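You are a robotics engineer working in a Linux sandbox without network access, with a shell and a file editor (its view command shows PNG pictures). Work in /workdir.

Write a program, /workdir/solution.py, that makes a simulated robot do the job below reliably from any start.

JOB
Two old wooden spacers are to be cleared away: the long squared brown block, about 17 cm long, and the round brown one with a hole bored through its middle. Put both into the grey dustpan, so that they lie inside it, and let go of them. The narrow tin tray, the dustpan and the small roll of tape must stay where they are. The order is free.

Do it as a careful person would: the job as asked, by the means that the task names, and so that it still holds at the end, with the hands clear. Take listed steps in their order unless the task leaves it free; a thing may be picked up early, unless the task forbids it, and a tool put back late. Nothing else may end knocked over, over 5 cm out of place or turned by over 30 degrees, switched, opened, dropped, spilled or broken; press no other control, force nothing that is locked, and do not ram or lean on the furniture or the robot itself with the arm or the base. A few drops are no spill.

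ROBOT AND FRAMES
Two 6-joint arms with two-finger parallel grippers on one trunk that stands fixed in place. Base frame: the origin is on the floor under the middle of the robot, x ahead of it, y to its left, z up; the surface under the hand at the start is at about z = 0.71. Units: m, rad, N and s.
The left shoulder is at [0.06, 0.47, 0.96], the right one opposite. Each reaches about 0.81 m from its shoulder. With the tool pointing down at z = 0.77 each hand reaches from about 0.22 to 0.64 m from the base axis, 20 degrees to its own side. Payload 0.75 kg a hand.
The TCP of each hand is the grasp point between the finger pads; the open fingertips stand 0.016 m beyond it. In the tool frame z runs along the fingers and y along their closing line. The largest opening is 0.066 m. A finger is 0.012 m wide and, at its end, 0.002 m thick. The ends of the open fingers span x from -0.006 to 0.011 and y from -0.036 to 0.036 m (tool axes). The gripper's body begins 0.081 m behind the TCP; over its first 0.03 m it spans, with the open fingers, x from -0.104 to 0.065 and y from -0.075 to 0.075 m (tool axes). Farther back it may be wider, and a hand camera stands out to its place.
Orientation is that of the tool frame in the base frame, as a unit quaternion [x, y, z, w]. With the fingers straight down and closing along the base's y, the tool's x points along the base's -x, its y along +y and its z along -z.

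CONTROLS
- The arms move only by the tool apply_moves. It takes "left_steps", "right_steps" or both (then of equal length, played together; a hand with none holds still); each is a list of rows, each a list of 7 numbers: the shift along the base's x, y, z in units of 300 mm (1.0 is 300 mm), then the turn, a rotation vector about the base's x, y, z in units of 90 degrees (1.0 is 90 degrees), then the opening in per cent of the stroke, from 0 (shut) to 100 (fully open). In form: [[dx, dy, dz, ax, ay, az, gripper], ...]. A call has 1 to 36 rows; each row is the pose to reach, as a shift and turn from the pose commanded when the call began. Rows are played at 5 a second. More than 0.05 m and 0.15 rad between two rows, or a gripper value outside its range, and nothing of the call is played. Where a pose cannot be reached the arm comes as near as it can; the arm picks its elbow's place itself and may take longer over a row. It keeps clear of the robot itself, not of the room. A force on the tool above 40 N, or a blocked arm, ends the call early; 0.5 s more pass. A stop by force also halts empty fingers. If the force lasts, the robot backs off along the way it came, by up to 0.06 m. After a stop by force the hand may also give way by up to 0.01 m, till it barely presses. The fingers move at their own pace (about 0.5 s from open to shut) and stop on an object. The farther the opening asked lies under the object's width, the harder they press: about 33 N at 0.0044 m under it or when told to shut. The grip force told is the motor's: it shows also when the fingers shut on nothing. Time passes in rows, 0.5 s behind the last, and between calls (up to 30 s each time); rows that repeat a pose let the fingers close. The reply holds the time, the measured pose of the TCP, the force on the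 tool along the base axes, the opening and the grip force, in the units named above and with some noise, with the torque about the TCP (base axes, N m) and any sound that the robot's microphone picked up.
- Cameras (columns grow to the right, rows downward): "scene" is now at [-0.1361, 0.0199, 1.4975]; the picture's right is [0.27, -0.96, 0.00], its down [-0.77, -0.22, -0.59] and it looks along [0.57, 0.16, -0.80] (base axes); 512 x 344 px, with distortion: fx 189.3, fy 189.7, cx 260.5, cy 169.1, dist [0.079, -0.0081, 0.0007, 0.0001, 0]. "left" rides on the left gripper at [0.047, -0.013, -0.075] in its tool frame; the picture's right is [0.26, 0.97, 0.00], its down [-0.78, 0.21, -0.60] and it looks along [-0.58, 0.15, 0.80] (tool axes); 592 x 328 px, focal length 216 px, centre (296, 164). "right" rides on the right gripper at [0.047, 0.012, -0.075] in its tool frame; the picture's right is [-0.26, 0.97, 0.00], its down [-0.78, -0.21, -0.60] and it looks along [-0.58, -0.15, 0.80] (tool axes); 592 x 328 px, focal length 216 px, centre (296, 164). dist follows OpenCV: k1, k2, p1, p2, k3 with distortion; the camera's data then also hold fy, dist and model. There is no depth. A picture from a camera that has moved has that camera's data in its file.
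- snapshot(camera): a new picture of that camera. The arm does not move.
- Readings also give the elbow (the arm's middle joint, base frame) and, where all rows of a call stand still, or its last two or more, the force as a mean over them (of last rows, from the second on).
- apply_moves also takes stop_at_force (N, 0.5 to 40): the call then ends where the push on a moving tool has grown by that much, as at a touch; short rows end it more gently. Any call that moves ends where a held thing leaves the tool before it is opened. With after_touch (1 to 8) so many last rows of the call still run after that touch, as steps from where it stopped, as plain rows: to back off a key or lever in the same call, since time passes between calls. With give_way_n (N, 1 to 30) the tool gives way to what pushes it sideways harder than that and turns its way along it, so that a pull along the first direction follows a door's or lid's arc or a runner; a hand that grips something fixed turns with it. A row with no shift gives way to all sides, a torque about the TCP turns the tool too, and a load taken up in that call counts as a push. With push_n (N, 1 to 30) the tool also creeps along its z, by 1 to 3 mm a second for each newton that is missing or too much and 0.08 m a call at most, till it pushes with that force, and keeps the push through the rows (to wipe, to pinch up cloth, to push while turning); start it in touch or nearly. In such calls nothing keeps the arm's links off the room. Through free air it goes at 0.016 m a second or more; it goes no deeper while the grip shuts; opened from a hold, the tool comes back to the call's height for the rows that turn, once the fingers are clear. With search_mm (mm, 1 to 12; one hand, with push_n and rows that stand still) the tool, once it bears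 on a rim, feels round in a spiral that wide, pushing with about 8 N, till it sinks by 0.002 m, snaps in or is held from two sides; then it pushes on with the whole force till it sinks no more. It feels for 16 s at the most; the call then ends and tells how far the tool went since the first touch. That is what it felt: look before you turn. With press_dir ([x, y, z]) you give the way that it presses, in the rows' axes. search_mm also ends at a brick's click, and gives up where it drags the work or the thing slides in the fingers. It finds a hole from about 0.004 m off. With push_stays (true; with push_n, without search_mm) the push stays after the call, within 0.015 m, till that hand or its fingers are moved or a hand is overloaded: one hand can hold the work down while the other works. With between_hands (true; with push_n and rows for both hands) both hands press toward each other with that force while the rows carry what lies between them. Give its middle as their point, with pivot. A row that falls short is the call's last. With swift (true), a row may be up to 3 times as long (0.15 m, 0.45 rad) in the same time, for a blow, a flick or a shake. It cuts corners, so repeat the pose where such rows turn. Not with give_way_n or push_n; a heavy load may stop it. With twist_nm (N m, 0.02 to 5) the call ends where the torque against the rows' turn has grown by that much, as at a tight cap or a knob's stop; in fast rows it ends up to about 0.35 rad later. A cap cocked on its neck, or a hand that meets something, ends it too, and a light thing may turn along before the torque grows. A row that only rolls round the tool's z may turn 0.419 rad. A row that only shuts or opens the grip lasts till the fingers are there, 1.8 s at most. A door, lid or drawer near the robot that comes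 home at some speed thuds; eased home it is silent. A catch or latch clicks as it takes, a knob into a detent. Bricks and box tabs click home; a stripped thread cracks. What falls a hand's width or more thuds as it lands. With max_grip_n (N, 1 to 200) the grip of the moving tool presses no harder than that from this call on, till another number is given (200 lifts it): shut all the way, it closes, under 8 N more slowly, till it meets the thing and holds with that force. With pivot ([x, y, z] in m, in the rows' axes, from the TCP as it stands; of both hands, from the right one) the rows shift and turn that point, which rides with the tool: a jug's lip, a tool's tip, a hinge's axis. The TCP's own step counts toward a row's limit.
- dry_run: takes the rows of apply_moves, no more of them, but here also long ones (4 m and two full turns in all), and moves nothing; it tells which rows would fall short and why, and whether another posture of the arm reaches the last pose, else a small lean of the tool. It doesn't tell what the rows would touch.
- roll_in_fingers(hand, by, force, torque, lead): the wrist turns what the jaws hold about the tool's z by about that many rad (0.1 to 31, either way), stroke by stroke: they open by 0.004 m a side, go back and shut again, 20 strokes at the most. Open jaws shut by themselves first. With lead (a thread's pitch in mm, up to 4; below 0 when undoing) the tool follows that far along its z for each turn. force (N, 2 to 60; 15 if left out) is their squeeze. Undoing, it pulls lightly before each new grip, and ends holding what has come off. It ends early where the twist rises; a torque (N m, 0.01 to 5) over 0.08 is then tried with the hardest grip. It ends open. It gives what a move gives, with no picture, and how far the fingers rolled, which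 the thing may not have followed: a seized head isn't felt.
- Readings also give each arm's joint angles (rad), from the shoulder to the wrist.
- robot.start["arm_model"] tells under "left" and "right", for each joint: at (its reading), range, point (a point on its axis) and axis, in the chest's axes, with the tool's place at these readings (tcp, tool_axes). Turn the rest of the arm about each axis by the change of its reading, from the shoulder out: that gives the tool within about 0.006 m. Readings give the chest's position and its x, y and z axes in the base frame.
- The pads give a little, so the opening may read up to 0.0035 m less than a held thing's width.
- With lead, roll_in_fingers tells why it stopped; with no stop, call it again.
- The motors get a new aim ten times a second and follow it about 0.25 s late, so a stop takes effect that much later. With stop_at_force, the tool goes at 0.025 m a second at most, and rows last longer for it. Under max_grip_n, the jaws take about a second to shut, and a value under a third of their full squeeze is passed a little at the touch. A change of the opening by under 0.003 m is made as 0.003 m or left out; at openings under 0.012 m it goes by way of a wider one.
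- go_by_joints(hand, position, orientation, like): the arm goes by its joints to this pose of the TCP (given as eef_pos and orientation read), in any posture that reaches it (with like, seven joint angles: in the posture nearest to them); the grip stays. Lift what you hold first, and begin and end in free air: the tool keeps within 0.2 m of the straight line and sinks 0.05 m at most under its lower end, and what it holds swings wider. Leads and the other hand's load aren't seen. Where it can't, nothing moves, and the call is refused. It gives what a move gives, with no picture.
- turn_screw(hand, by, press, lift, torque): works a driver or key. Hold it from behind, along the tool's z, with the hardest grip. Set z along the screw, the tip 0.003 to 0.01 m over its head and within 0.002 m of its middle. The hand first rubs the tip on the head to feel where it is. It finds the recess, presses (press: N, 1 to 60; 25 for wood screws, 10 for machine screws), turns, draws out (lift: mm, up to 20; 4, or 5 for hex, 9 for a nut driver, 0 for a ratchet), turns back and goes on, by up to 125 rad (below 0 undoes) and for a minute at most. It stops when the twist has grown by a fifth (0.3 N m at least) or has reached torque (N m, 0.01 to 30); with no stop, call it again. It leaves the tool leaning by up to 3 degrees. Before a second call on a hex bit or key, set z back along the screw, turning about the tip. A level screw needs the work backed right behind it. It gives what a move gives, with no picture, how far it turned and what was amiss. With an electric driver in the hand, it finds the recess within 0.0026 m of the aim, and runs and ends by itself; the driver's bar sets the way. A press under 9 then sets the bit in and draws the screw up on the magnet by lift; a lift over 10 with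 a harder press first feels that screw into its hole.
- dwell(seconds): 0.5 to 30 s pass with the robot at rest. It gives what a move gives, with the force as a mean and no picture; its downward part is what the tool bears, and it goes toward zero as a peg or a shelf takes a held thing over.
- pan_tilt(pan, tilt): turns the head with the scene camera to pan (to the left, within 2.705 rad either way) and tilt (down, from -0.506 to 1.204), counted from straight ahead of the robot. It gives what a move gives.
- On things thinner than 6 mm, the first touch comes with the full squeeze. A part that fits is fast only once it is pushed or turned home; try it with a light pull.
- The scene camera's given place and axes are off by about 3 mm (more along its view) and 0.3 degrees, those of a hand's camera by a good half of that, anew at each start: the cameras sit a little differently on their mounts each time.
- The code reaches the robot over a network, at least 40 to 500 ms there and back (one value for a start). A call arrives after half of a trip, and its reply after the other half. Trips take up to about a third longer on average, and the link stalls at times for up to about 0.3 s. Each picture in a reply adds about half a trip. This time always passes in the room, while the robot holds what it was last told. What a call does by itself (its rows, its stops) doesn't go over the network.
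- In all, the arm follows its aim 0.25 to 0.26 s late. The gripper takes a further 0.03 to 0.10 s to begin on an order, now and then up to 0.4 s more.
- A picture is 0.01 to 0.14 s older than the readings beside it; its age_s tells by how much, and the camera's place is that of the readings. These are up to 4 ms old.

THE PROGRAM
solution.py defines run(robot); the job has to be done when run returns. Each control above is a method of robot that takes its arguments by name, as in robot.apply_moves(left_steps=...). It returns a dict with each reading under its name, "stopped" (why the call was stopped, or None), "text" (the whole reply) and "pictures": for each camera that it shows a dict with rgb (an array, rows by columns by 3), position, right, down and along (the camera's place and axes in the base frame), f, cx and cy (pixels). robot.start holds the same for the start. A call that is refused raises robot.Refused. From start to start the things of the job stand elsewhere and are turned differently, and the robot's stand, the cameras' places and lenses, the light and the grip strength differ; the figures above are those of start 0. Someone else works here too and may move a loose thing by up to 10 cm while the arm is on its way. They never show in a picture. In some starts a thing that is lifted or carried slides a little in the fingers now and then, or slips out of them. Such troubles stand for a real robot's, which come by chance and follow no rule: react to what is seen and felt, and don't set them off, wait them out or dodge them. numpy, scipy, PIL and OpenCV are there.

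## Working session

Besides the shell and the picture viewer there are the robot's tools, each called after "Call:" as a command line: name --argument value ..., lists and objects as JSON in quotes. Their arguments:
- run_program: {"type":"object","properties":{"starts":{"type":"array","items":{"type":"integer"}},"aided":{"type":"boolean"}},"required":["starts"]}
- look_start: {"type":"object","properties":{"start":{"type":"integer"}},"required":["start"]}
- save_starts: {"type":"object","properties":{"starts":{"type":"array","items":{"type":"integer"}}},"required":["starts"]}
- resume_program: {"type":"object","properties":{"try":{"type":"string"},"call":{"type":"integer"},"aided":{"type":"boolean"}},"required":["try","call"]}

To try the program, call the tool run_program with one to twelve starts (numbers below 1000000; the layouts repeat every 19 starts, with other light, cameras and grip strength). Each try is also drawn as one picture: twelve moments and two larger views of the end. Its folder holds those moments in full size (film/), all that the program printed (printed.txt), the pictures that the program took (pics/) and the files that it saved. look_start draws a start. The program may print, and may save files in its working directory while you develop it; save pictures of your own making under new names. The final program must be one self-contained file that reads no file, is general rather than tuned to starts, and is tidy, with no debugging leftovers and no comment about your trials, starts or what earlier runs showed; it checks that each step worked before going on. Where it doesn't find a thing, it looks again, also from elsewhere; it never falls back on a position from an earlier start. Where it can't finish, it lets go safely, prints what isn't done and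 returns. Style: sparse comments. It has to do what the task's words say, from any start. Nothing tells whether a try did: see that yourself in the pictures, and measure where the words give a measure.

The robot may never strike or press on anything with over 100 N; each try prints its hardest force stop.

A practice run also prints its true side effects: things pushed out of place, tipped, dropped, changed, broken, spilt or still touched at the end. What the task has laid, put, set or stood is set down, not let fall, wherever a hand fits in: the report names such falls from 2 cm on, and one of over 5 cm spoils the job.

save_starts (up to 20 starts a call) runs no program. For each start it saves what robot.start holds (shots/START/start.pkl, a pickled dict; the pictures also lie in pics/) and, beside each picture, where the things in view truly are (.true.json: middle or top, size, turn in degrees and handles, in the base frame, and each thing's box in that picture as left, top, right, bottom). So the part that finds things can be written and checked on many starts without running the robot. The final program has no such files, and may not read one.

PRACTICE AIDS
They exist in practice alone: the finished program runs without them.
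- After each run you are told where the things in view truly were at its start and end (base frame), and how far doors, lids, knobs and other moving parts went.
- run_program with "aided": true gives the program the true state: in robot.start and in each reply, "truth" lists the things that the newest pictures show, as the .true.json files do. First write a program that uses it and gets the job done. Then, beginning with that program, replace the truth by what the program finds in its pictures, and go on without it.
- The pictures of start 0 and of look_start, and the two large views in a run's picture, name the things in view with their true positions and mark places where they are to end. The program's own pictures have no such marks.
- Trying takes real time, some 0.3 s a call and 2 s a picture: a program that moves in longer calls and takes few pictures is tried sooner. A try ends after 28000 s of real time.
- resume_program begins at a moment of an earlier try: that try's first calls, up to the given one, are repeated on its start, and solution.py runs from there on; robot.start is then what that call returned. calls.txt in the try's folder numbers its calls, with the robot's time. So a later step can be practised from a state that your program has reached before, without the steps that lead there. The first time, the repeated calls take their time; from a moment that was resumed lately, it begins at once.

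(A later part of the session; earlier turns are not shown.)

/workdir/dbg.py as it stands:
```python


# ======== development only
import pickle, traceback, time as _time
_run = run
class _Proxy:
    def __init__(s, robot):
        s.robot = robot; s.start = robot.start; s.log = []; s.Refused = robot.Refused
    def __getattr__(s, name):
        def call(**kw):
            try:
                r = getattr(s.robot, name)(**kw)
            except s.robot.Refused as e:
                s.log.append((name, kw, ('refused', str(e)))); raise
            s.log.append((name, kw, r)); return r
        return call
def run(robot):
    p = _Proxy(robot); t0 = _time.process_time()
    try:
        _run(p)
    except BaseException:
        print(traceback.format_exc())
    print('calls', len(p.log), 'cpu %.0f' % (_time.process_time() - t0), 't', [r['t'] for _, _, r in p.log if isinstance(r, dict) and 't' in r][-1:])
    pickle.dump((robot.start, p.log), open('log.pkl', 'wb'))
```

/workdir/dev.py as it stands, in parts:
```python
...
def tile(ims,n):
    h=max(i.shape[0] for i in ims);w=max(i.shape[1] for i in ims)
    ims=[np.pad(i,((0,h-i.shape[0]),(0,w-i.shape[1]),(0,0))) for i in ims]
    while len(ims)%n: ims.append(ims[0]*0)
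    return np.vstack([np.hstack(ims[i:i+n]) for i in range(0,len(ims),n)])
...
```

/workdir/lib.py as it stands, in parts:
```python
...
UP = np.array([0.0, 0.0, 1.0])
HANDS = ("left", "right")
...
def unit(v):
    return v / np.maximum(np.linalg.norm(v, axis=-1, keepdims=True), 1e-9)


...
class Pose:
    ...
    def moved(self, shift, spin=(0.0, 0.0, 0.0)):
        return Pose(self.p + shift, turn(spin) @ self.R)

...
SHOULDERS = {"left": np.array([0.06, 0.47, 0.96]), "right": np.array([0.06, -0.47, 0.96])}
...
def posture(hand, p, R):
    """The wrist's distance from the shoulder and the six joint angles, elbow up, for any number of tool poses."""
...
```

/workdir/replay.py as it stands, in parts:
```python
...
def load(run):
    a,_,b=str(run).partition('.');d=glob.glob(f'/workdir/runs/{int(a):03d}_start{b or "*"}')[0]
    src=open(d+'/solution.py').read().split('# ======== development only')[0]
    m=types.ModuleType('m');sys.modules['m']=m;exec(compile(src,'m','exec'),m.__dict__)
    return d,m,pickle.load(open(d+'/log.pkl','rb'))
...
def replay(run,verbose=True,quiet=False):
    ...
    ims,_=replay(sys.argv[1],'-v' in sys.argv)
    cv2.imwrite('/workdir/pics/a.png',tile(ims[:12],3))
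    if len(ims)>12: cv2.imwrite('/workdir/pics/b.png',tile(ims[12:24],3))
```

Call:
resume_program --try "runs/010_start1" --call 121 --aided true

```text
start 1: the program ran to its end; ended at 244 s after 12 calls; force stops 4, the hardest at 40 N; side effects: none; picture: runs/011_start1/film.png
truly, at the start (base frame, m): wood offcut middle [0.45, -0.418, 0.739], turned -90.0 degrees; dustpan middle [0.515, -0.127, 0.742], turned -174.0 degrees; bored wood wheel middle [0.331, 0.104, 0.74], turned 78.0 degrees; tin spares tray middle [0.45, -0.418, 0.73], turned 0.0 degrees; insulating tape roll middle [0.65, -0.498, 0.718], turned -90.0 degrees
truly, at the end (base frame, m): wood offcut middle [0.463, -0.208, 0.741], turned -84.0 degrees; dustpan middle [0.515, -0.127, 0.742], turned -174.0 degrees; bored wood wheel middle [0.448, -0.101, 0.744], turned 48.0 degrees; tin spares tray middle [0.45, -0.418, 0.73], turned 0.0 degrees; insulating tape roll middle [0.65, -0.498, 0.718], turned -90.0 degrees
6
left_grasp_force: 0.0
left_joint angles: [-0.274, -0.532, 0.0, 2.229, 0.024, 1.449, -0.279]
left_elbow: [-0.0369, 0.4431, 1.2492]
right_eef_pos: [0.4177, -0.1271, 0.8274]
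right_orientation: [0.448, 0.892, -0.055, 0.029]
right_force: [3.2, 4.0, 1.1]
right_mean force: [9.03, 9.6, -3.97]
right_torque: [-0.36, 0.47, -0.04]
right_opening: 0.0418
right_grasp_force: 32.1
right_joint angles: [0.799, 0.705, 0.0, 1.293, -0.093, 1.234, 1.766]
right_elbow: [0.227, -0.2981, 1.1501]
right joints allow a turn about the tool's z of: [1.222, -4.712]
chest position: [0.0002, -0.0001, 0.9601]
chest axes: [[1.0, 0.0, -0.0001], [0.0, 1.0, 0.0], [0.0001, 0.0, 1.0]]
head pan, tilt: [0.0, 0.902]
stops so
(10, [0, 0, 0], {'push_n': 4, 'press_dir': [0, 0, -1]}) t 218.6 [ 418.  -127.   800.1] [2.3, 2.0, 1.1] None [0.446, -0.102, 0.781] 2 [0.749, 0.814] []
(30, [0, 0, 0], {'push_n': 4, 'press_dir': [0, 0, -1]}) t 225.3 [ 419.9 -126.2  763.1] [-3.2, -1.8, 6.2] None [0.448, -0.101, 0.745] 1 [0.713, 0.776] []
(10, [0, 0, 0], {'push_n': 4, 'press_dir': [0, 0, -1]}) t 228.0 [ 420.  -126.2  762.9] [-2.1, -2.3, 7.2] None [0.448, -0.101, 0.745] 1 [0.713, 0.776] []
t: 228.0
left_eef_pos: [0.2501, 0.5185, 1.0116]
left_orientation: [0.001, 1.0, -0.012, 0.002]
left_force: [-0.3, 0.6, -0.5]
left_mean force: [0.17, 0.06, -0.14]
left_torque: [-0.03, -0.03, 0.05]
left_opening: 0.066
left_grasp_force: 0.1
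left_joint angles: [-0.274, -0.532, 0.0, 2.229, 0.024, 1.449, -
(3, [0, 0, 0], {}) t 229.3 [ 420.  -126.3  762.8] [-2.6, -2.8, 6.4] None [0.448, -0.101, 0.745] 1 [0.713, 0.776] []
(2, [0, 0, 0.03333333333333333], {}) t 230.4 [ 418.9 -127.1  762.7] [0.2, -0.6, -1.6] None [0.447, -0.102, 0.745] 1 [0.713, 0.776] []
(2, [0, 0, 0.03333333333333333], {}) t 231.6 [ 417.  -129.9  764.3] [4.6, 4.5, -8.1] None [0.445, -0.105, 0.746] 2 [0.713, 0.778] []
(2, [0, 0, 0.03333333333333333], {}) t 232.7 [ 414.1 -133.3  766.5] [5.0, 5.2, -11.5] None [0.442, -0.109, 0.747] 3 [0.713, 0.781] []
(15, [0, 0, 0], {'push_n': 2, 'press_dir': [0, 0, -1]}) t 236.4 [ 418.9 -127.9  765.5] [2.0, 2.0, 1.1] None [0.447, -0.103, 0.747] 1 [0.716, 0.779] []
(15, [0, 0, 0], {'push_n': 8, 'press_dir': [0, 0, -1]}) t 240.1 [ 420.2 -126.7  761.5] [0.0, 0.0, 10.2] None [0.448, -0.101, 0.744] 0 [0.713, 0.775] []
(3, [0, 0, 0], {}) t 241.4 [ 420.3 -126.7  761.5] [-0.3, 0.6, 10.2] None [0.448, -0.101, 0.744] 0 [0.713, 0.775] []
(4, [0, 0, 0], {}) t 244.0 [ 420.2 -126.6  761.5] [1.3, 1.5, 0.5] None [0.448, -0.101, 0.744] 0 [0.713, 0.775] []
```

```bash
cd /workdir; cat > t7.py <<'EOF'
from replay import *
from lib import *
for s in range(10):
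    d,m,(start,log)=load('10.%d'%s)
    for h in HANDS:
        V=[];prev=None
        for n,k,r in log:
            if n=='apply_moves' and h+'_steps' in k:
                p=np.array(r[h+'_eef_pos']);F=np.array(r.get(h+'_mean force',r[h+'_force']));T=np.array(r[h+'_torque'])
                a=p-SHOULDERS[h];ax=unit(np.cross(a,UP));tau=(np.cross(a,F)+T)@ax
                row=k[h+'_steps'][-1]
                if row[6]>0 and row[2]<-0.02 and len(k[h+'_steps'])<6 and p[2]<0.82: V.append((tau,F[2]))
        if V: print(s,h[0],' '.join('%.1f/%.0f'%v for v in V))
EOF
python3 t7.py
```

```text
0 l 2.4/7 2.0/5 -0.7/4 -0.3/6 -0.0/7
0 r -0.9/4 -0.3/5 -0.5/5 0.2/6 -0.3/6 0.3/5 -0.9/5 -0.3/6 -0.5/6 1.8/12 2.3/6 0.7/5 -0.2/6 0.3/6 0.8/9 0.9/3 -0.8/4 -0.8/5 -0.6/6 1.7/10 1.9/6 -0.1/4 -0.3/6 -0.5/6 -0.3/6
1 r 0.8/5 2.1/6 -0.7/5 -0.2/6 0.2/6 -2.3/2 -1.6/4 2.0/5 -0.8/5 -3.4/3 -1.8/4 0.8/5 -1.5/5 -2.4/5 -2.2/2 -1.7/4 1.7/5 -1.1/6 1.8/4 3.2/5 -2.1/4 -1.0/5 -2.1/5 2.3/3 2.8/5 -2.2/4 3.3/5 0.1/6
2 l 2.9/7 2.9/6 0.9/4 1.5/6 1.6/6 -2.6/3 2.1/5 0.1/4 -1.9/5
2 r 2.1/6 2.9/7 1.8/6 0.9/6 0.4/6 1.9/6 2.2/6 2.4/6 0.8/5 -0.0/7 3.1/4 -0.2/4 5.2/9 13.9/31
3 l 2.6/6 2.2/5 2.2/4 2.0/6 1.2/6
3 r 1.7/5 2.6/5 2.7/5 3.1/6 2.6/6
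4 l 2.6/7 1.5/5 2.8/6 1.9/6 3.2/7 2.5/6 1.1/8
4 r 2.0/5 1.6/4 -0.3/6 0.8/5 1.7/6
5 l 2.2/7 2.3/7 2.2/7 2.1/7 2.0/6
5 r -0.8/4 0.1/5 1.8/6 0.0/6 -0.0/6
6 l -0.5/4 -0.3/4 -1.1/4 3.0/5 2.3/8
6 r -1.0/4 -1.1/4 -0.6/5 -0.3/6 -0.8/6
7 l 2.7/7 2.5/6
7 r -0.4/-7 0.2/-8 0.2/-8 -0.3/-4 2.1/4 0.5/-5 0.1/-8 0.1/-7 0.0/-8 0.7/-5 1.4/-1
8 l 1.7/4 -0.5/5 2.1/6 1.9/6 -0.8/5 0.3/5 -0.6/5
8 r 2.5/6 2.1/5 1.7/4 2.1/5 2.7/7
9 l 2.7/6 -0.7/5 -1.0/5 -0.8/6
9 r 0.9/-6 0.4/-8 0.4/-8 2.3/2 2.3/4 2.5/4 7.2/9 0.9/-6 0.3/-8 1.0/-6 1.1/-4 1.8/0 3.0/6
```

```bash
cd /workdir; python3 replay.py 10.0 -v | cut -c1-170 | grep -A22 '^#111 '; python3 - <<'EOF'
from replay import *
ims,f=replay('10.0',False,True)
cv2.imwrite('pics/a.png',tile(ims[18:24],3))
EOF
```

```text
#111 r grasp/set_jaws at 439,-301,747 cmd 0,0,0 got 1,0,0 lag -2,0,3 F -8,-4,6 op 34.4 r 0.387 | 1,-1,-8 y-100 t0 
#112 r rise/nudge at 435,-305,819 cmd 0,0,90 got -4,-3,73 lag -6,-3,-14 F -1,-1,-12 op 34.7 r 0.394 | 0,-1,-30 y-100 t1 
#113 r rise/nudge at 440,-302,837 cmd 4,3,17 got 5,3,17 lag -5,-3,-14 F -1,-2,-11 op 34.7 r 0.396 | 2,0,-32 y-100 t1 
   #114 sight block q 0.52 seen 0.40 2,8,-3 rot 0,-1,0 rel 3,8,-16
#115 r place/travel at 526,-151,837 cmd 83,149,-11 got 86,150,0 lag -2,-2,-4 F -19,-14,-2 op 34.7 r 0.539 | 2,-1,-32 y-80 t1 
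   #116 sight block q 0.58 seen 0.40 -1,9,-1 rot -1,0,0 rel -1,9,-13
   #117 scene pan 585,-63 -170 q0.95 s0.71
#118 r place/nudge at 527,-158,807 cmd 3,-8,-14 got 1,-7,-30 lag -4,-2,-19 F 18,13,-5 op 34.7 r 0.524 | 3,1,-32 y-79 t3 
#119 r advance/nudge at 530,-157,798 cmd 1,0,-16 got 3,2,-8 lag -2,-1,-11 F 12,10,-2 op 34.7 r 0.518 | 3,1,-32 y-79 t6 
#120 r advance/nudge at 540,-156,798 cmd 11,0,-8 got 10,1,0 lag -3,0,-4 F -19,-12,0 op 34.7 r 0.526 | 4,1,-32 y-79 t6 
#121 r advance/nudge at 540,-158,782 cmd 0,0,-16 got -1,-2,-16 lag -4,-1,-4 F -18,-12,2 op 34.7 r 0.528 | 3,1,-31 y-79 t5 
#122 r advance/nudge at 542,-157,777 cmd 1,1,-8 got 2,1,-5 lag -3,-2,-1 F -17,-11,4 op 34.4 r 0.529 | 1,0,-32 y-80 t2 
#123 r lower/nudge at 543,-156,775 cmd 0,0,-5 got 1,1,-2 lag -2,-1,2 F -11,-8,5 op 34.4 r 0.529 | 1,1,-32 y-80 t1 
#124 r lower/nudge at 544,-156,772 cmd 0,0,-5 got 1,0,-3 lag -1,-1,4 F -16,-12,9 op 34.4 r 0.529 | 1,0,-31 y-80 t2 
#125 r lower/nudge at 545,-155,772 cmd 0,0,-5 got 2,1,0 lag 1,0,9 F -15,-10,12 op 34.4 r 0.530 | 1,0,-31 y-79 t2 
#126 r lower/nudge at 546,-155,772 cmd 0,0,7 got 0,0,0 lag 1,0,2 F -10,-4,4 op 34.4 r 0.530 | 1,0,-31 y-79 t2 
#127 r let_go/set_jaws at 546,-155,772 cmd 0,0,0 got 0,0,0 lag 2,1,2 F 8,5,-1 op 52.4 r 0.529 | 0,0,-32 y-79 t2 
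#128 r rise/nudge at 532,-163,799 cmd -12,-4,48 got -14,-9,27 lag 0,-4,-20 F 18,12,-6 op 52.4 r 0.521 | 14,8,-59 y-79 t2 
#129 r rise/nudge at 533,-158,819 cmd 2,5,22 got 1,5,20 lag -1,-3,-22 F 12,7,-6 op 52.4 r 0.521 | 13,3,-79 y-79 t2 
#130 r rise/nudge at 531,-159,865 cmd 0,0,50 got -2,-1,46 lag -3,-4,-25 F -3,-2,-9 op 52.4 r 0.527 | 15,4,-125 y-79 t2 
#132 r park/travel at 254,-519,1006 cmd -284,-365,110 got -277,-360,141 lag 4,1,6 F 12,-1,3 op 52.4 r 0.317 | 292,364,-266 y-79 t2 
   #134 scene block 554,-158,737 10 q0.74 w0.035
   #134 scene wheel 292,240,742 0 q1.00 w0.043
the right arm stopped: stopped in row 9 (right hand): the held thing left the tool; the commanded pose is now the measured one
the right arm stopped: stopped in row 7 (right hand): the held thing left the tool; the commanded pose is now the measured one
the block met something on its way down
the right arm stopped: stopped in row 9 (right hand): the held thing left the tool; the commanded pose is now the measured one
Not done: not seen in the dustpan: wheel.
```

View /workdir/pics/a.png

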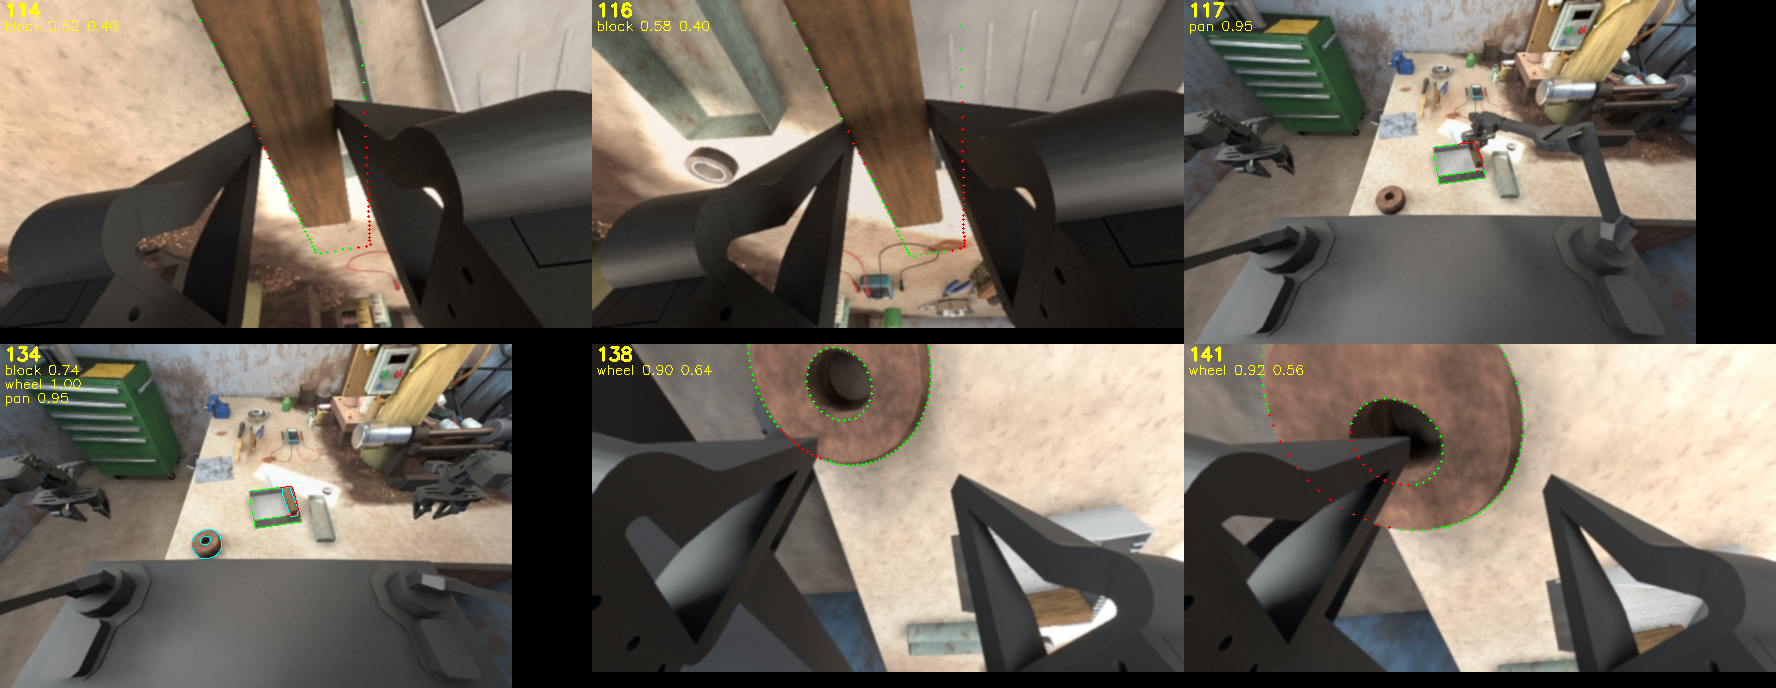

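```bash
cd /workdir; cat > t7.py <<'EOF'
from replay import *
from lib import *
for s in range(10):
    d,m,(start,log)=load('10.%d'%s)
    for h in HANDS:
        P=lambda r:Pose(np.array(r[h+'_eef_pos']),Rotation.from_quat(r[h+'_orientation']).as_matrix())
        aim=P(start);V=[];qp=None
        for n,k,r in log:
            if n=='apply_moves' and h+'_steps' in k:
                if r['stopped']: break
                row=np.array(k[h+'_steps'][-1]);aim=aim.moved(row[:3]*.3,row[3:6]*np.pi/2);t=P(r)
                F=np.array(r.get(h+'_mean force',r[h+'_force']));a=t([0,0,-.2])-SHOULDERS[h];tau=np.cross(a,F)@unit(np.cross(a,UP))
                q=posture(h,t.p,t.R)[1];qa=posture(h,aim.p,aim.R)[1]
                V.append((tau,q[1]-qa[1],0 if qp is None else q[1]-qp[1],row[6]==0,q[2]-qa[2],q[4]-qa[4]));qp=q
        V=np.array(V,float)
        if len(V)>8:
            c=np.polyfit(V[:,1],V[:,0],1);res=V[:,0]-np.polyval(c,V[:,1])
            f=lambda m:'%5.1f'%np.median(V[m,0]) if m.any() else '  -  '
            print(s,h[0],len(V),'k %.0f res %.2f'%(c[0],res.std()),'empty down/up',f((V[:,2]<-.01)&(V[:,3]==0)),f((V[:,2]>.01)&(V[:,3]==0)),'load',f((V[:,2]<-.01)&(V[:,3]==1)),f((V[:,2]>.01)&(V[:,3]==1)),'elbow band %.3f wrist %.3f'%(np.ptp(np.percentile(V[:,4],[5,95])),np.ptp(np.percentile(V[:,5],[5,95]))))
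EOF
python3 t7.py
```

```text
0 l 32 k 161 res 1.04 empty down/up   2.1  -4.1 load   0.8  -5.4 elbow band 0.051 wrist 0.070
0 r 10 k 40 res 0.24 empty down/up   2.2   -   load   -     -   elbow band 0.036 wrist 0.022
1 r 39 k 157 res 0.99 empty down/up   2.2  -4.3 load   1.7  -4.7 elbow band 0.024 wrist 0.022
2 l 64 k 114 res 1.69 empty down/up   2.3  -4.4 load   0.8  -7.5 elbow band 0.083 wrist 0.074
2 r 10 k 115 res 0.44 empty down/up   2.5   -   load   -     -   elbow band 0.028 wrist 0.023
3 l 32 k 126 res 1.00 empty down/up   2.0  -3.7 load   0.5  -5.8 elbow band 0.088 wrist 0.087
3 r 28 k 112 res 0.93 empty down/up   2.0  -4.1 load   1.4  -4.2 elbow band 0.035 wrist 0.026
4 l 44 k 154 res 0.88 empty down/up   2.3  -3.3 load   0.9  -5.7 elbow band 0.058 wrist 0.075
4 r 35 k 126 res 1.48 empty down/up   2.3  -3.7 load   1.6  -5.2 elbow band 0.041 wrist 0.047
5 l 30 k 137 res 0.67 empty down/up   1.9  -4.4 load   0.3  -4.4 elbow band 0.051 wrist 0.045
5 r 27 k 152 res 0.52 empty down/up   2.3  -3.6 load   1.6  -5.0 elbow band 0.068 wrist 0.051
6 l 32 k 150 res 1.15 empty down/up   2.6  -4.6 load   0.6  -6.9 elbow band 0.025 wrist 0.020
6 r 34 k 125 res 0.89 empty down/up   2.3  -3.9 load   1.2  -4.9 elbow band 0.098 wrist 0.058
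7 l 12 k 145 res 0.77 empty down/up   2.0  -3.1 load   -     -   elbow band 0.019 wrist 0.031
7 r 40 k 91 res 1.78 empty down/up   1.7  -3.4 load   1.7  -5.1 elbow band 0.070 wrist 0.076
8 l 23 k 145 res 1.07 empty down/up   2.1  -3.3 load  -0.3  -5.7 elbow band 0.028 wrist 0.030
8 r 28 k 97 res 1.60 empty down/up   2.2  -3.9 load   1.9  -4.9 elbow band 0.054 wrist 0.050
9 l 32 k 132 res 0.92 empty down/up   1.9  -4.3 load   0.7  -5.3 elbow band 0.063 wrist 0.072
9 r 12 k 150 res 0.84 empty down/up   2.3  -4.3 load   -     -   elbow band 0.041 wrist 0.028
```

```bash
cd /workdir && ls && cat build.sh && cat src/a_head.py && cat src/b_vision.py
```

```text
build.sh
creep.py
dbg.py
dev.py
h1.pkl
h2.pkl
lib.py
pics
replay.py
runs
shots
solution.py
src
start0
t1.py
t2.py
t3.py
t4.py
t5.py
t6.py
t7.py
tab.py
tt.py
cat src/[a-z]_*.py > lib.py
cp lib.py solution.py
[ "$1" = final ] || cat dbg.py >> solution.py
"""Puts the long wooden block and the bored wooden wheel into the dustpan."""
import itertools
from dataclasses import dataclass, field, replace

import cv2
import numpy as np
from scipy.spatial.transform import Rotation

BENCH = 0.71
UP = np.array([0.0, 0.0, 1.0])
HANDS = ("left", "right")

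WHEEL_R, WHEEL_FACE_R, HOLE_R, WHEEL_H, WHEEL_BAND = 0.062, 0.055, 0.0216, 0.06, 0.043
BLOCK = np.array([0.17, 0.035, 0.05])

# The dustpan's frame: origin on the bench, x from the handle toward the lip.
PAN_BACK, PAN_KINK, PAN_LIP, PAN_WALL_END, PAN_FRONT = -0.043, 0.009, 0.126, 0.158, 0.1715
PAN_HALF, PAN_H, PAN_SHEET, PAN_TEETH = 0.12, 0.048, 0.003, 0.012
PAN_HANDLE, PAN_HANDLE_H = -0.1715, 0.064

MAX_OPENING, FINGERTIP = 0.066, 0.016
MAX_REACH, FULL_REACH = 0.595, 0.602
MAX_SKEW = 0.11
PARK = np.array([0.25, 0.52, 1.0])
HEAD_POSES = ((0.0, 0.9), (0.4, 1.0), (-0.4, 1.0))
MAX_MOVES = 6
ROBOT_FRONT = 0.2
CARRY = 0.09
RELAY_COST, MAX_COST = 2.0, 14.0


def turn(vector):
    return Rotation.from_rotvec(vector).as_matrix()


def rotvec(matrix):
    return Rotation.from_matrix(matrix).as_rotvec()


def dot(a, b):
    return (a * b).sum(-1)


def unit(v):
    return v / np.maximum(np.linalg.norm(v, axis=-1, keepdims=True), 1e-9)


def wrap(angle, period=2 * np.pi):
    return (angle + period / 2) % period - period / 2


def grid(*axes):
    return np.stack(np.meshgrid(*axes, indexing="ij"), -1).reshape(-1, len(axes))


def box(size):
    return grid(*[(-s / 2, s / 2) for s in size])


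def circle(radius, z, count=48):
    a = np.arange(count) * 2 * np.pi / count
    return np.c_[radius * np.cos(a), radius * np.sin(a), np.full(count, z)]


@dataclass
class Pose:
    p: np.ndarray
    R: np.ndarray

    @staticmethod
    def level(x, y, z, yaw=0.0):
        return Pose(np.array([x, y, z], float), turn(UP * yaw))

    @property
    def yaw(self):
        return np.arctan2(self.R[1, 0], self.R[0, 0])

    def __call__(self, points):
        return np.asarray(points) @ self.R.T + self.p

    def __matmul__(self, other):
        return Pose(self(other.p), self.R @ other.R)

    def inv(self):
        return Pose(-self.R.T @ self.p, self.R.T)

    def moved(self, shift, spin=(0.0, 0.0, 0.0)):
        return Pose(self.p + shift, turn(spin) @ self.R)

    def to(self, other):
        """The shift and the rotation vector that lead to the other pose."""
        return other.p - self.p, rotvec(other.R @ self.R.T)


# ---------------------------------------------------------------- seeing

@dataclass
class Shape:
    """A convex outline, and inner lines that are dark on their left as seen from above."""
    corners: np.ndarray
    cue: tuple
    lines: list = field(default_factory=list)


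# A cue weighs the steps in warmth and in lightness that are met on leaving a thing.
WOOD_CUE, PAN_CUE, DARK_CUE = (-7.0, 0.0), (10.0, 0.8), (0.0, 3.5)
PAN_SHAPE = Shape(np.array([(x, y, z) for y in (-PAN_HALF, PAN_HALF) for x, z in (
    (PAN_BACK, 0), (PAN_BACK, PAN_H), (PAN_KINK, PAN_H), (PAN_WALL_END, 0.004), (PAN_FRONT, 0))]), PAN_CUE,
    [np.array([(PAN_LIP, 0.11, 0.005), (PAN_LIP, -0.11, 0.005)])])


@dataclass
class Form:
    """A wooden thing in one of the ways it can lie, about its middle."""
    name: str
    size: np.ndarray
    shape: Shape
    face: np.ndarray
    skin: np.ndarray
    yaws: np.ndarray
    width: float


def block_form(width, height):
    size = np.array([BLOCK[0], width, height])
    face = grid(np.linspace(-0.07, 0.07, 9), np.array([-0.25, 0.25]) * width, [height / 2])
    skin = grid(np.linspace(-0.5, 0.5, 13), (-0.5, 0.5), (-0.4, 0.3)) * size
    return Form("block", size, Shape(box(size), WOOD_CUE), face, skin, np.radians(np.arange(0, 180, 12)), width)


def wheel_form():
    rings = [circle(radius, side * height / 2) for side in (-1, 1)
             for radius, height in ((WHEEL_FACE_R, WHEEL_H), (WHEEL_R, WHEEL_BAND))]
    hole = circle(HOLE_R, WHEEL_H / 2, 32)[np.r_[:32, 0]]
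    return Form("wheel", np.array([2 * WHEEL_R, 2 * WHEEL_R, WHEEL_H]), Shape(np.vstack(rings), WOOD_CUE, [hole]),
                circle(0.04, WHEEL_H / 2, 16), circle(WHEEL_R, -WHEEL_BAND / 2, 32), np.zeros(1), 0.043)


FORMS = {"block": [block_form(BLOCK[1], BLOCK[2]), block_form(BLOCK[2], BLOCK[1])], "wheel": [wheel_form()]}


def finger_points(opening, side):
    """Corners of one finger in the tool frame."""
    sections = ((0.016, 0.006, 0.002), (-0.035, 0.021, 0.026), (-0.048, 0.03, 0.026), (-0.06, 0.025, 0.026))
    return np.array([(x, side * (opening / 2 + y), z) for z, half, thick in sections
                     for x in (-half, half) for y in (0, thick)])


class View:
    """A picture with its camera. Its channels: three of colour, warmth, lightness, validity."""

    def __init__(self, picture):
        self.eye = np.array(picture["position"], float)
        self.axes = np.array([picture[k] for k in ("right", "down", "along")], float)
        self.focal = np.array([picture["f"], picture.get("fy", picture["f"])])
        self.centre = np.array([picture["cx"], picture["cy"]]) - 0.5
        self.dist = picture.get("dist")
        self.rgb = cv2.GaussianBlur(picture["rgb"].astype(np.float32), (0, 0), 0.7)
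        r, g, b = cv2.split(self.rgb)
        grey = (r + g + b) / 3
        self.colour = np.dstack([grey, 2 * (r - g), 2 * (g - b)])
        self.tone = np.dstack([np.log((r + 10) / (b + 10)), np.log(grey + 10), np.ones_like(grey)])

    def project(self, points):
        c = (points - self.eye) @ self.axes.T
        xy = c[..., :2] / np.maximum(c[..., 2:], 0.005)
        if self.dist is not None:
            k1, k2, p1, p2, k3 = self.dist
            x, y = xy[..., :1], xy[..., 1:]
            r2 = np.minimum(x * x + y * y, 4.0)
            xy = xy * (1 + r2 * (k1 + r2 * (k2 + r2 * k3)) + 2 * (p1 * y + p2 * x)) + r2 * [p2, p1]
        return xy * self.focal + self.centre

    def sample(self, uv):
        flat = np.clip(uv.reshape(-1, 2), -9, 9999).astype(np.float32)
        padded = np.resize(flat, (len(flat) // 1024 + 1, 1024, 2))
        values = np.dstack([cv2.remap(part, padded, None, cv2.INTER_LINEAR) for part in (self.colour, self.tone)])
        return values.reshape(-1, 6)[:len(flat)].reshape(uv.shape[:-1] + (6,))

    def at(self, points):
        return self.sample(self.project(points))

    def hide(self, points, margin):
        hull = cv2.convexHull(np.clip(self.project(points), -9999, 9999).round().astype(np.int32))
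        mask = np.zeros(self.tone.shape[:2], np.uint8)
        cv2.fillConvexPoly(mask, hull, 1)
        cv2.polylines(mask, [hull], True, 1, 2 * margin + 1)
        self.tone[mask > 0, 2] = 0


def outline(view, shape, pose, spacing=0.005):
    """Points of the shape's lines in its own frame, their outward normals in the picture, their cues."""
    order = cv2.convexHull(view.project(pose(shape.corners)).astype(np.float32),
                           clockwise=True, returnPoints=False)[:, 0]
    curves = [(shape.corners[np.r_[order, order[0]]], shape.cue)]
    if (view.eye - pose.p) @ pose.R[:, 2] > 0.05:
        curves += [(line, DARK_CUE) for line in shape.lines]
    points, tangents, cues = [], [], []
    for curve, cue in curves:
        for a, b in zip(curve, curve[1:]):
            count = max(1, round(np.linalg.norm(b - a) / spacing))
            points += [a + (b - a) * (k + 0.5) / count for k in range(count)]
            tangents += [unit(b - a)] * count
            cues += [cue] * count
    points = np.array(points)
    along = unit(view.project(pose(points + 0.001 * np.array(tangents))) - view.project(pose(points)))
    return points, along[:, ::-1] * [-1, 1], np.array(cues)


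def contrast(inner, outer, cues):
    """How well two sides of a line agree with its cue, from -1 to 1, and where both are visible."""
    seen = np.minimum(inner[..., 5], outer[..., 5]) > 0.99
    return np.clip(((outer - inner)[..., 3:5] * cues).sum(-1), -1, 1) * seen, seen


def find_edges(view, uv, normals, cues, span):
    """For each point: how far along its normal the edge lies, how clear it is, and whether it is in view."""
    k = np.arange(-span - 3, span + 4)
    profile = view.sample(uv[:, None] + k[:, None] * normals[:, None])
    step, seen = contrast(profile[:, :-6], profile[:, 6:], cues[:, None])
    slope = np.linalg.norm(profile[:, 4:-2, :3] - profile[:, 2:-4, :3], axis=-1)
    response = np.sqrt(slope) * np.maximum(step, 0) * np.exp(-0.5 * (k[3:-3] / span) ** 2)
    best = np.clip(response.argmax(1), 1, 2 * span - 1)
    rows = np.arange(len(uv))
    left, peak, right = (slope[rows, best + d] for d in (-1, 0, 1))
    fraction = np.clip(0.5 * (right - left) / np.maximum(2 * peak - left - right, 1e-3), -1, 1)
    return best - span + fraction, np.maximum(step[rows, best], 0), seen[:, span]


@dataclass
class Fit:
    pose: Pose
    quality: float
    seen: float


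def fit(view, shape, pose, slack, spans, prior=None, pivot=None, tolerance=1.5):
    """Moves the shape onto the picture's edges. slack: how far it may shift and turn about pivot from the prior."""
    prior, slack = prior or pose, np.array(slack, float)
    lever = Pose(np.zeros(3) if pivot is None else prior.inv()(pivot), np.eye(3))
    prior, state = prior @ lever, pose @ lever
    for span in spans:
        points, normals, cues = outline(view, shape, state @ lever.inv())
        points = points - lever.p
        uv = view.project(state(points))
        offsets, clarity, seen = find_edges(view, uv, normals, cues, span)
        goal = dot(uv, normals) + offsets
        scale = max(span / 3, tolerance * 0.7)
        for _ in range(4):
            miss, *nudged = (dot(view.project(state.moved(e[:3], e[3:])(points)), normals) - goal
                             for e in np.eye(7, 6, -1) * 1e-4)
            J = (np.array(nudged) - miss).T * 1e4
            weight = clarity * seen / (1 + (miss / scale) ** 2) / (2.5 * scale) ** 2
            step = -np.linalg.solve(J.T * weight @ J + np.diag(slack ** -2),
                                    J.T @ (weight * miss) + np.concatenate(prior.to(state)) / slack ** 2)
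            state = state.moved(step[:3], step[3:])
    good = seen & (clarity > 0.4) & (np.abs(miss) < tolerance)
    return Fit(state @ lever.inv(), good.sum() / max(seen.sum(), 1), seen.mean())


def best_shift(view, shape, pose, shifts, gap):
    """The shifted pose whose outline has the best contrast, gap pixels to either side."""
    points, normals, cues = outline(view, shape, pose, 0.008)
    uv = view.project(pose(points) + shifts[:, None])
    score, seen = contrast(view.sample(uv - gap * normals), view.sample(uv + gap * normals), cues)
    score = score.sum(1) / np.maximum(seen.sum(1), 0.4 * len(points))
    return score.max(), pose.moved(shifts[score.argmax()])


FLAT_SLACK = (0.03, 0.03, 1e-4, 1e-4, 1e-4, 0.2)


class TopView:
    """The work area as the head camera shows it from straight above."""
    CELL = 0.005
    XS, YS = np.arange(0.1, 0.95, CELL), np.arange(-0.8, 0.8, CELL)

    def __init__(self, view):
        self.view = view
        self.xy = grid(self.XS, self.YS).reshape(len(self.XS), len(self.YS), 2)
        self.ground = self.layer(BENCH)
        middle = (np.abs(self.xy - [0.45, 0.0]) < [0.17, 0.4]).all(-1) & (self.ground[..., 5] > 0.99)
        tones = self.ground[middle][:, 3:5]
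        tones = tones[tones[:, 1] > np.percentile(tones[:, 1], 40)]
        self.warmth, self.light = np.percentile(tones[:, 0], 65), np.median(tones[:, 1])

    def layer(self, z):
        return self.view.at(np.dstack([self.xy, np.full(self.xy.shape[:2], z)]))

    def wood(self, data):
        return np.minimum(np.clip((data[..., 3] - self.warmth - 0.05) / 0.1, 0, 1),
                          np.clip((self.light - data[..., 4] - 0.15) / 0.15, 0, 1)) * data[..., 5]

    def mean_over(self, values, yaw, xs, half_width):
        """For each cell: the mean over a rectangle of a frame that stands there."""
        a = np.arange(-44, 45) * self.CELL
        local = grid(a, a, [0]) @ turn(UP * yaw)
        kernel = ((local[:, 0] > xs[0]) & (local[:, 0] < xs[1]) & (np.abs(local[:, 1]) < half_width))
        return cv2.filter2D(values, -1, (kernel / kernel.sum()).reshape(89, 89).astype(np.float32))

    def fit_pan(self, start):
        return fit(self.view, PAN_SHAPE, start, FLAT_SLACK, (5, 4, 3, 2, 2), tolerance=1.0)

    def find_pan(self, last=None):
        """The dustpan is cooler in colour than the bench and has a dark lip."""
        if last is not None and (found := self.fit_pan(last)).quality > 0.75 and found.seen > 0.3:
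            return found
        ground = self.layer(BENCH)
        seen = ground[..., 5] > 0.99
        dark = np.where(seen, np.clip((self.light - ground[..., 4] - 0.25) / 0.3, 0, 1), 0.4).astype(np.float32)
        cool = np.where(seen, np.clip((self.warmth - ground[..., 3]) / 0.08, 0, 1), 0.7).astype(np.float32)
        yaws = np.radians(np.arange(0, 360, 6))
        scores = np.array([
            self.mean_over(dark, yaw, (PAN_LIP + 0.006, PAN_FRONT - 0.006), 0.11)
            - 0.5 * self.mean_over(dark, yaw, (PAN_LIP - 0.04, PAN_LIP - 0.006), 0.11)
            - 0.5 * self.mean_over(dark, yaw, (PAN_FRONT + 0.006, PAN_FRONT + 0.025), 0.11)
            + self.mean_over(cool, yaw, (PAN_BACK, PAN_FRONT), 0.11) for yaw in yaws])
        fits = [] if last is None else [(found.quality + 0.4, found)]
        for _ in range(6):
            k, i, j = np.unravel_index(scores.argmax(), scores.shape)
            found = self.fit_pan(Pose.level(*self.xy[i, j], BENCH, yaws[k]))
            fits.append((found.quality + 0.3 * scores[k, i, j], found))
            scores[np.arange(k - 3, k + 4) % len(yaws), max(i - 8, 0):i + 9, max(j - 8, 0):j + 9] = -1
        best = max(fits, key=lambda f: f[0] * (f[1].seen > 0.3))[1]
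        return best if best.quality > 0.45 and best.seen > 0.3 else None

    def find_wood(self, forms):
        """The best fit among the given forms of a thing, as (form, fit)."""
        woody = self.wood(self.layer(BENCH + 0.035))[::2, ::2] > 0.6
        cells = self.xy[::2, ::2][woody]
        cells = cells[(cells[:, 0] > 0.18) & (cells[:, 0] < 0.8)]
        tiles = np.floor(cells / 0.15)
        starts = []
        for tile in np.unique(tiles, axis=0):
            spots = cells[(tiles == tile).all(1)]
            middle = spots.mean(0)
            shifts = np.pad(spots - middle, ((0, 0), (0, 1)))
            for form in forms:
                poses = [Pose.level(*middle, BENCH + form.size[2] / 2 + 0.002, yaw) for yaw in form.yaws]
                starts.append((*max((best_shift(self.view, form.shape, pose, shifts, 2.5) for pose in poses),
                                    key=lambda s: s[0]), form))
        best = (0.0, None, None)
        for _, pose, form in sorted(starts, key=lambda s: -s[0])[:6]:
            found = fit(self.view, form.shape, pose, FLAT_SLACK, (4, 3, 2, 2), tolerance=1.0)
            found.quality *= self.wood(self.view.at(found.pose(form.face))).mean() * (1 if form is forms[0] else 0.7)
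            best = max(best, (found.quality, form, found), key=lambda b: b[0])
        return best[1:] if best[0] > 0.45 else None

    def bare(self, radius):
        """Places with nothing but bench within the radius."""
        tone = cv2.GaussianBlur(self.ground[..., 3:], (0, 0), 1.0)
        plain = (np.abs(tone[..., 1] - self.light) < 0.35) & (np.abs(tone[..., 0] - self.warmth) < 0.12)
        room = cv2.distanceTransform((plain & (tone[..., 2] > 0.99)).astype(np.uint8), cv2.DIST_L2, 5)
        return self.xy[::2, ::2][room[::2, ::2] * self.CELL > radius]
```

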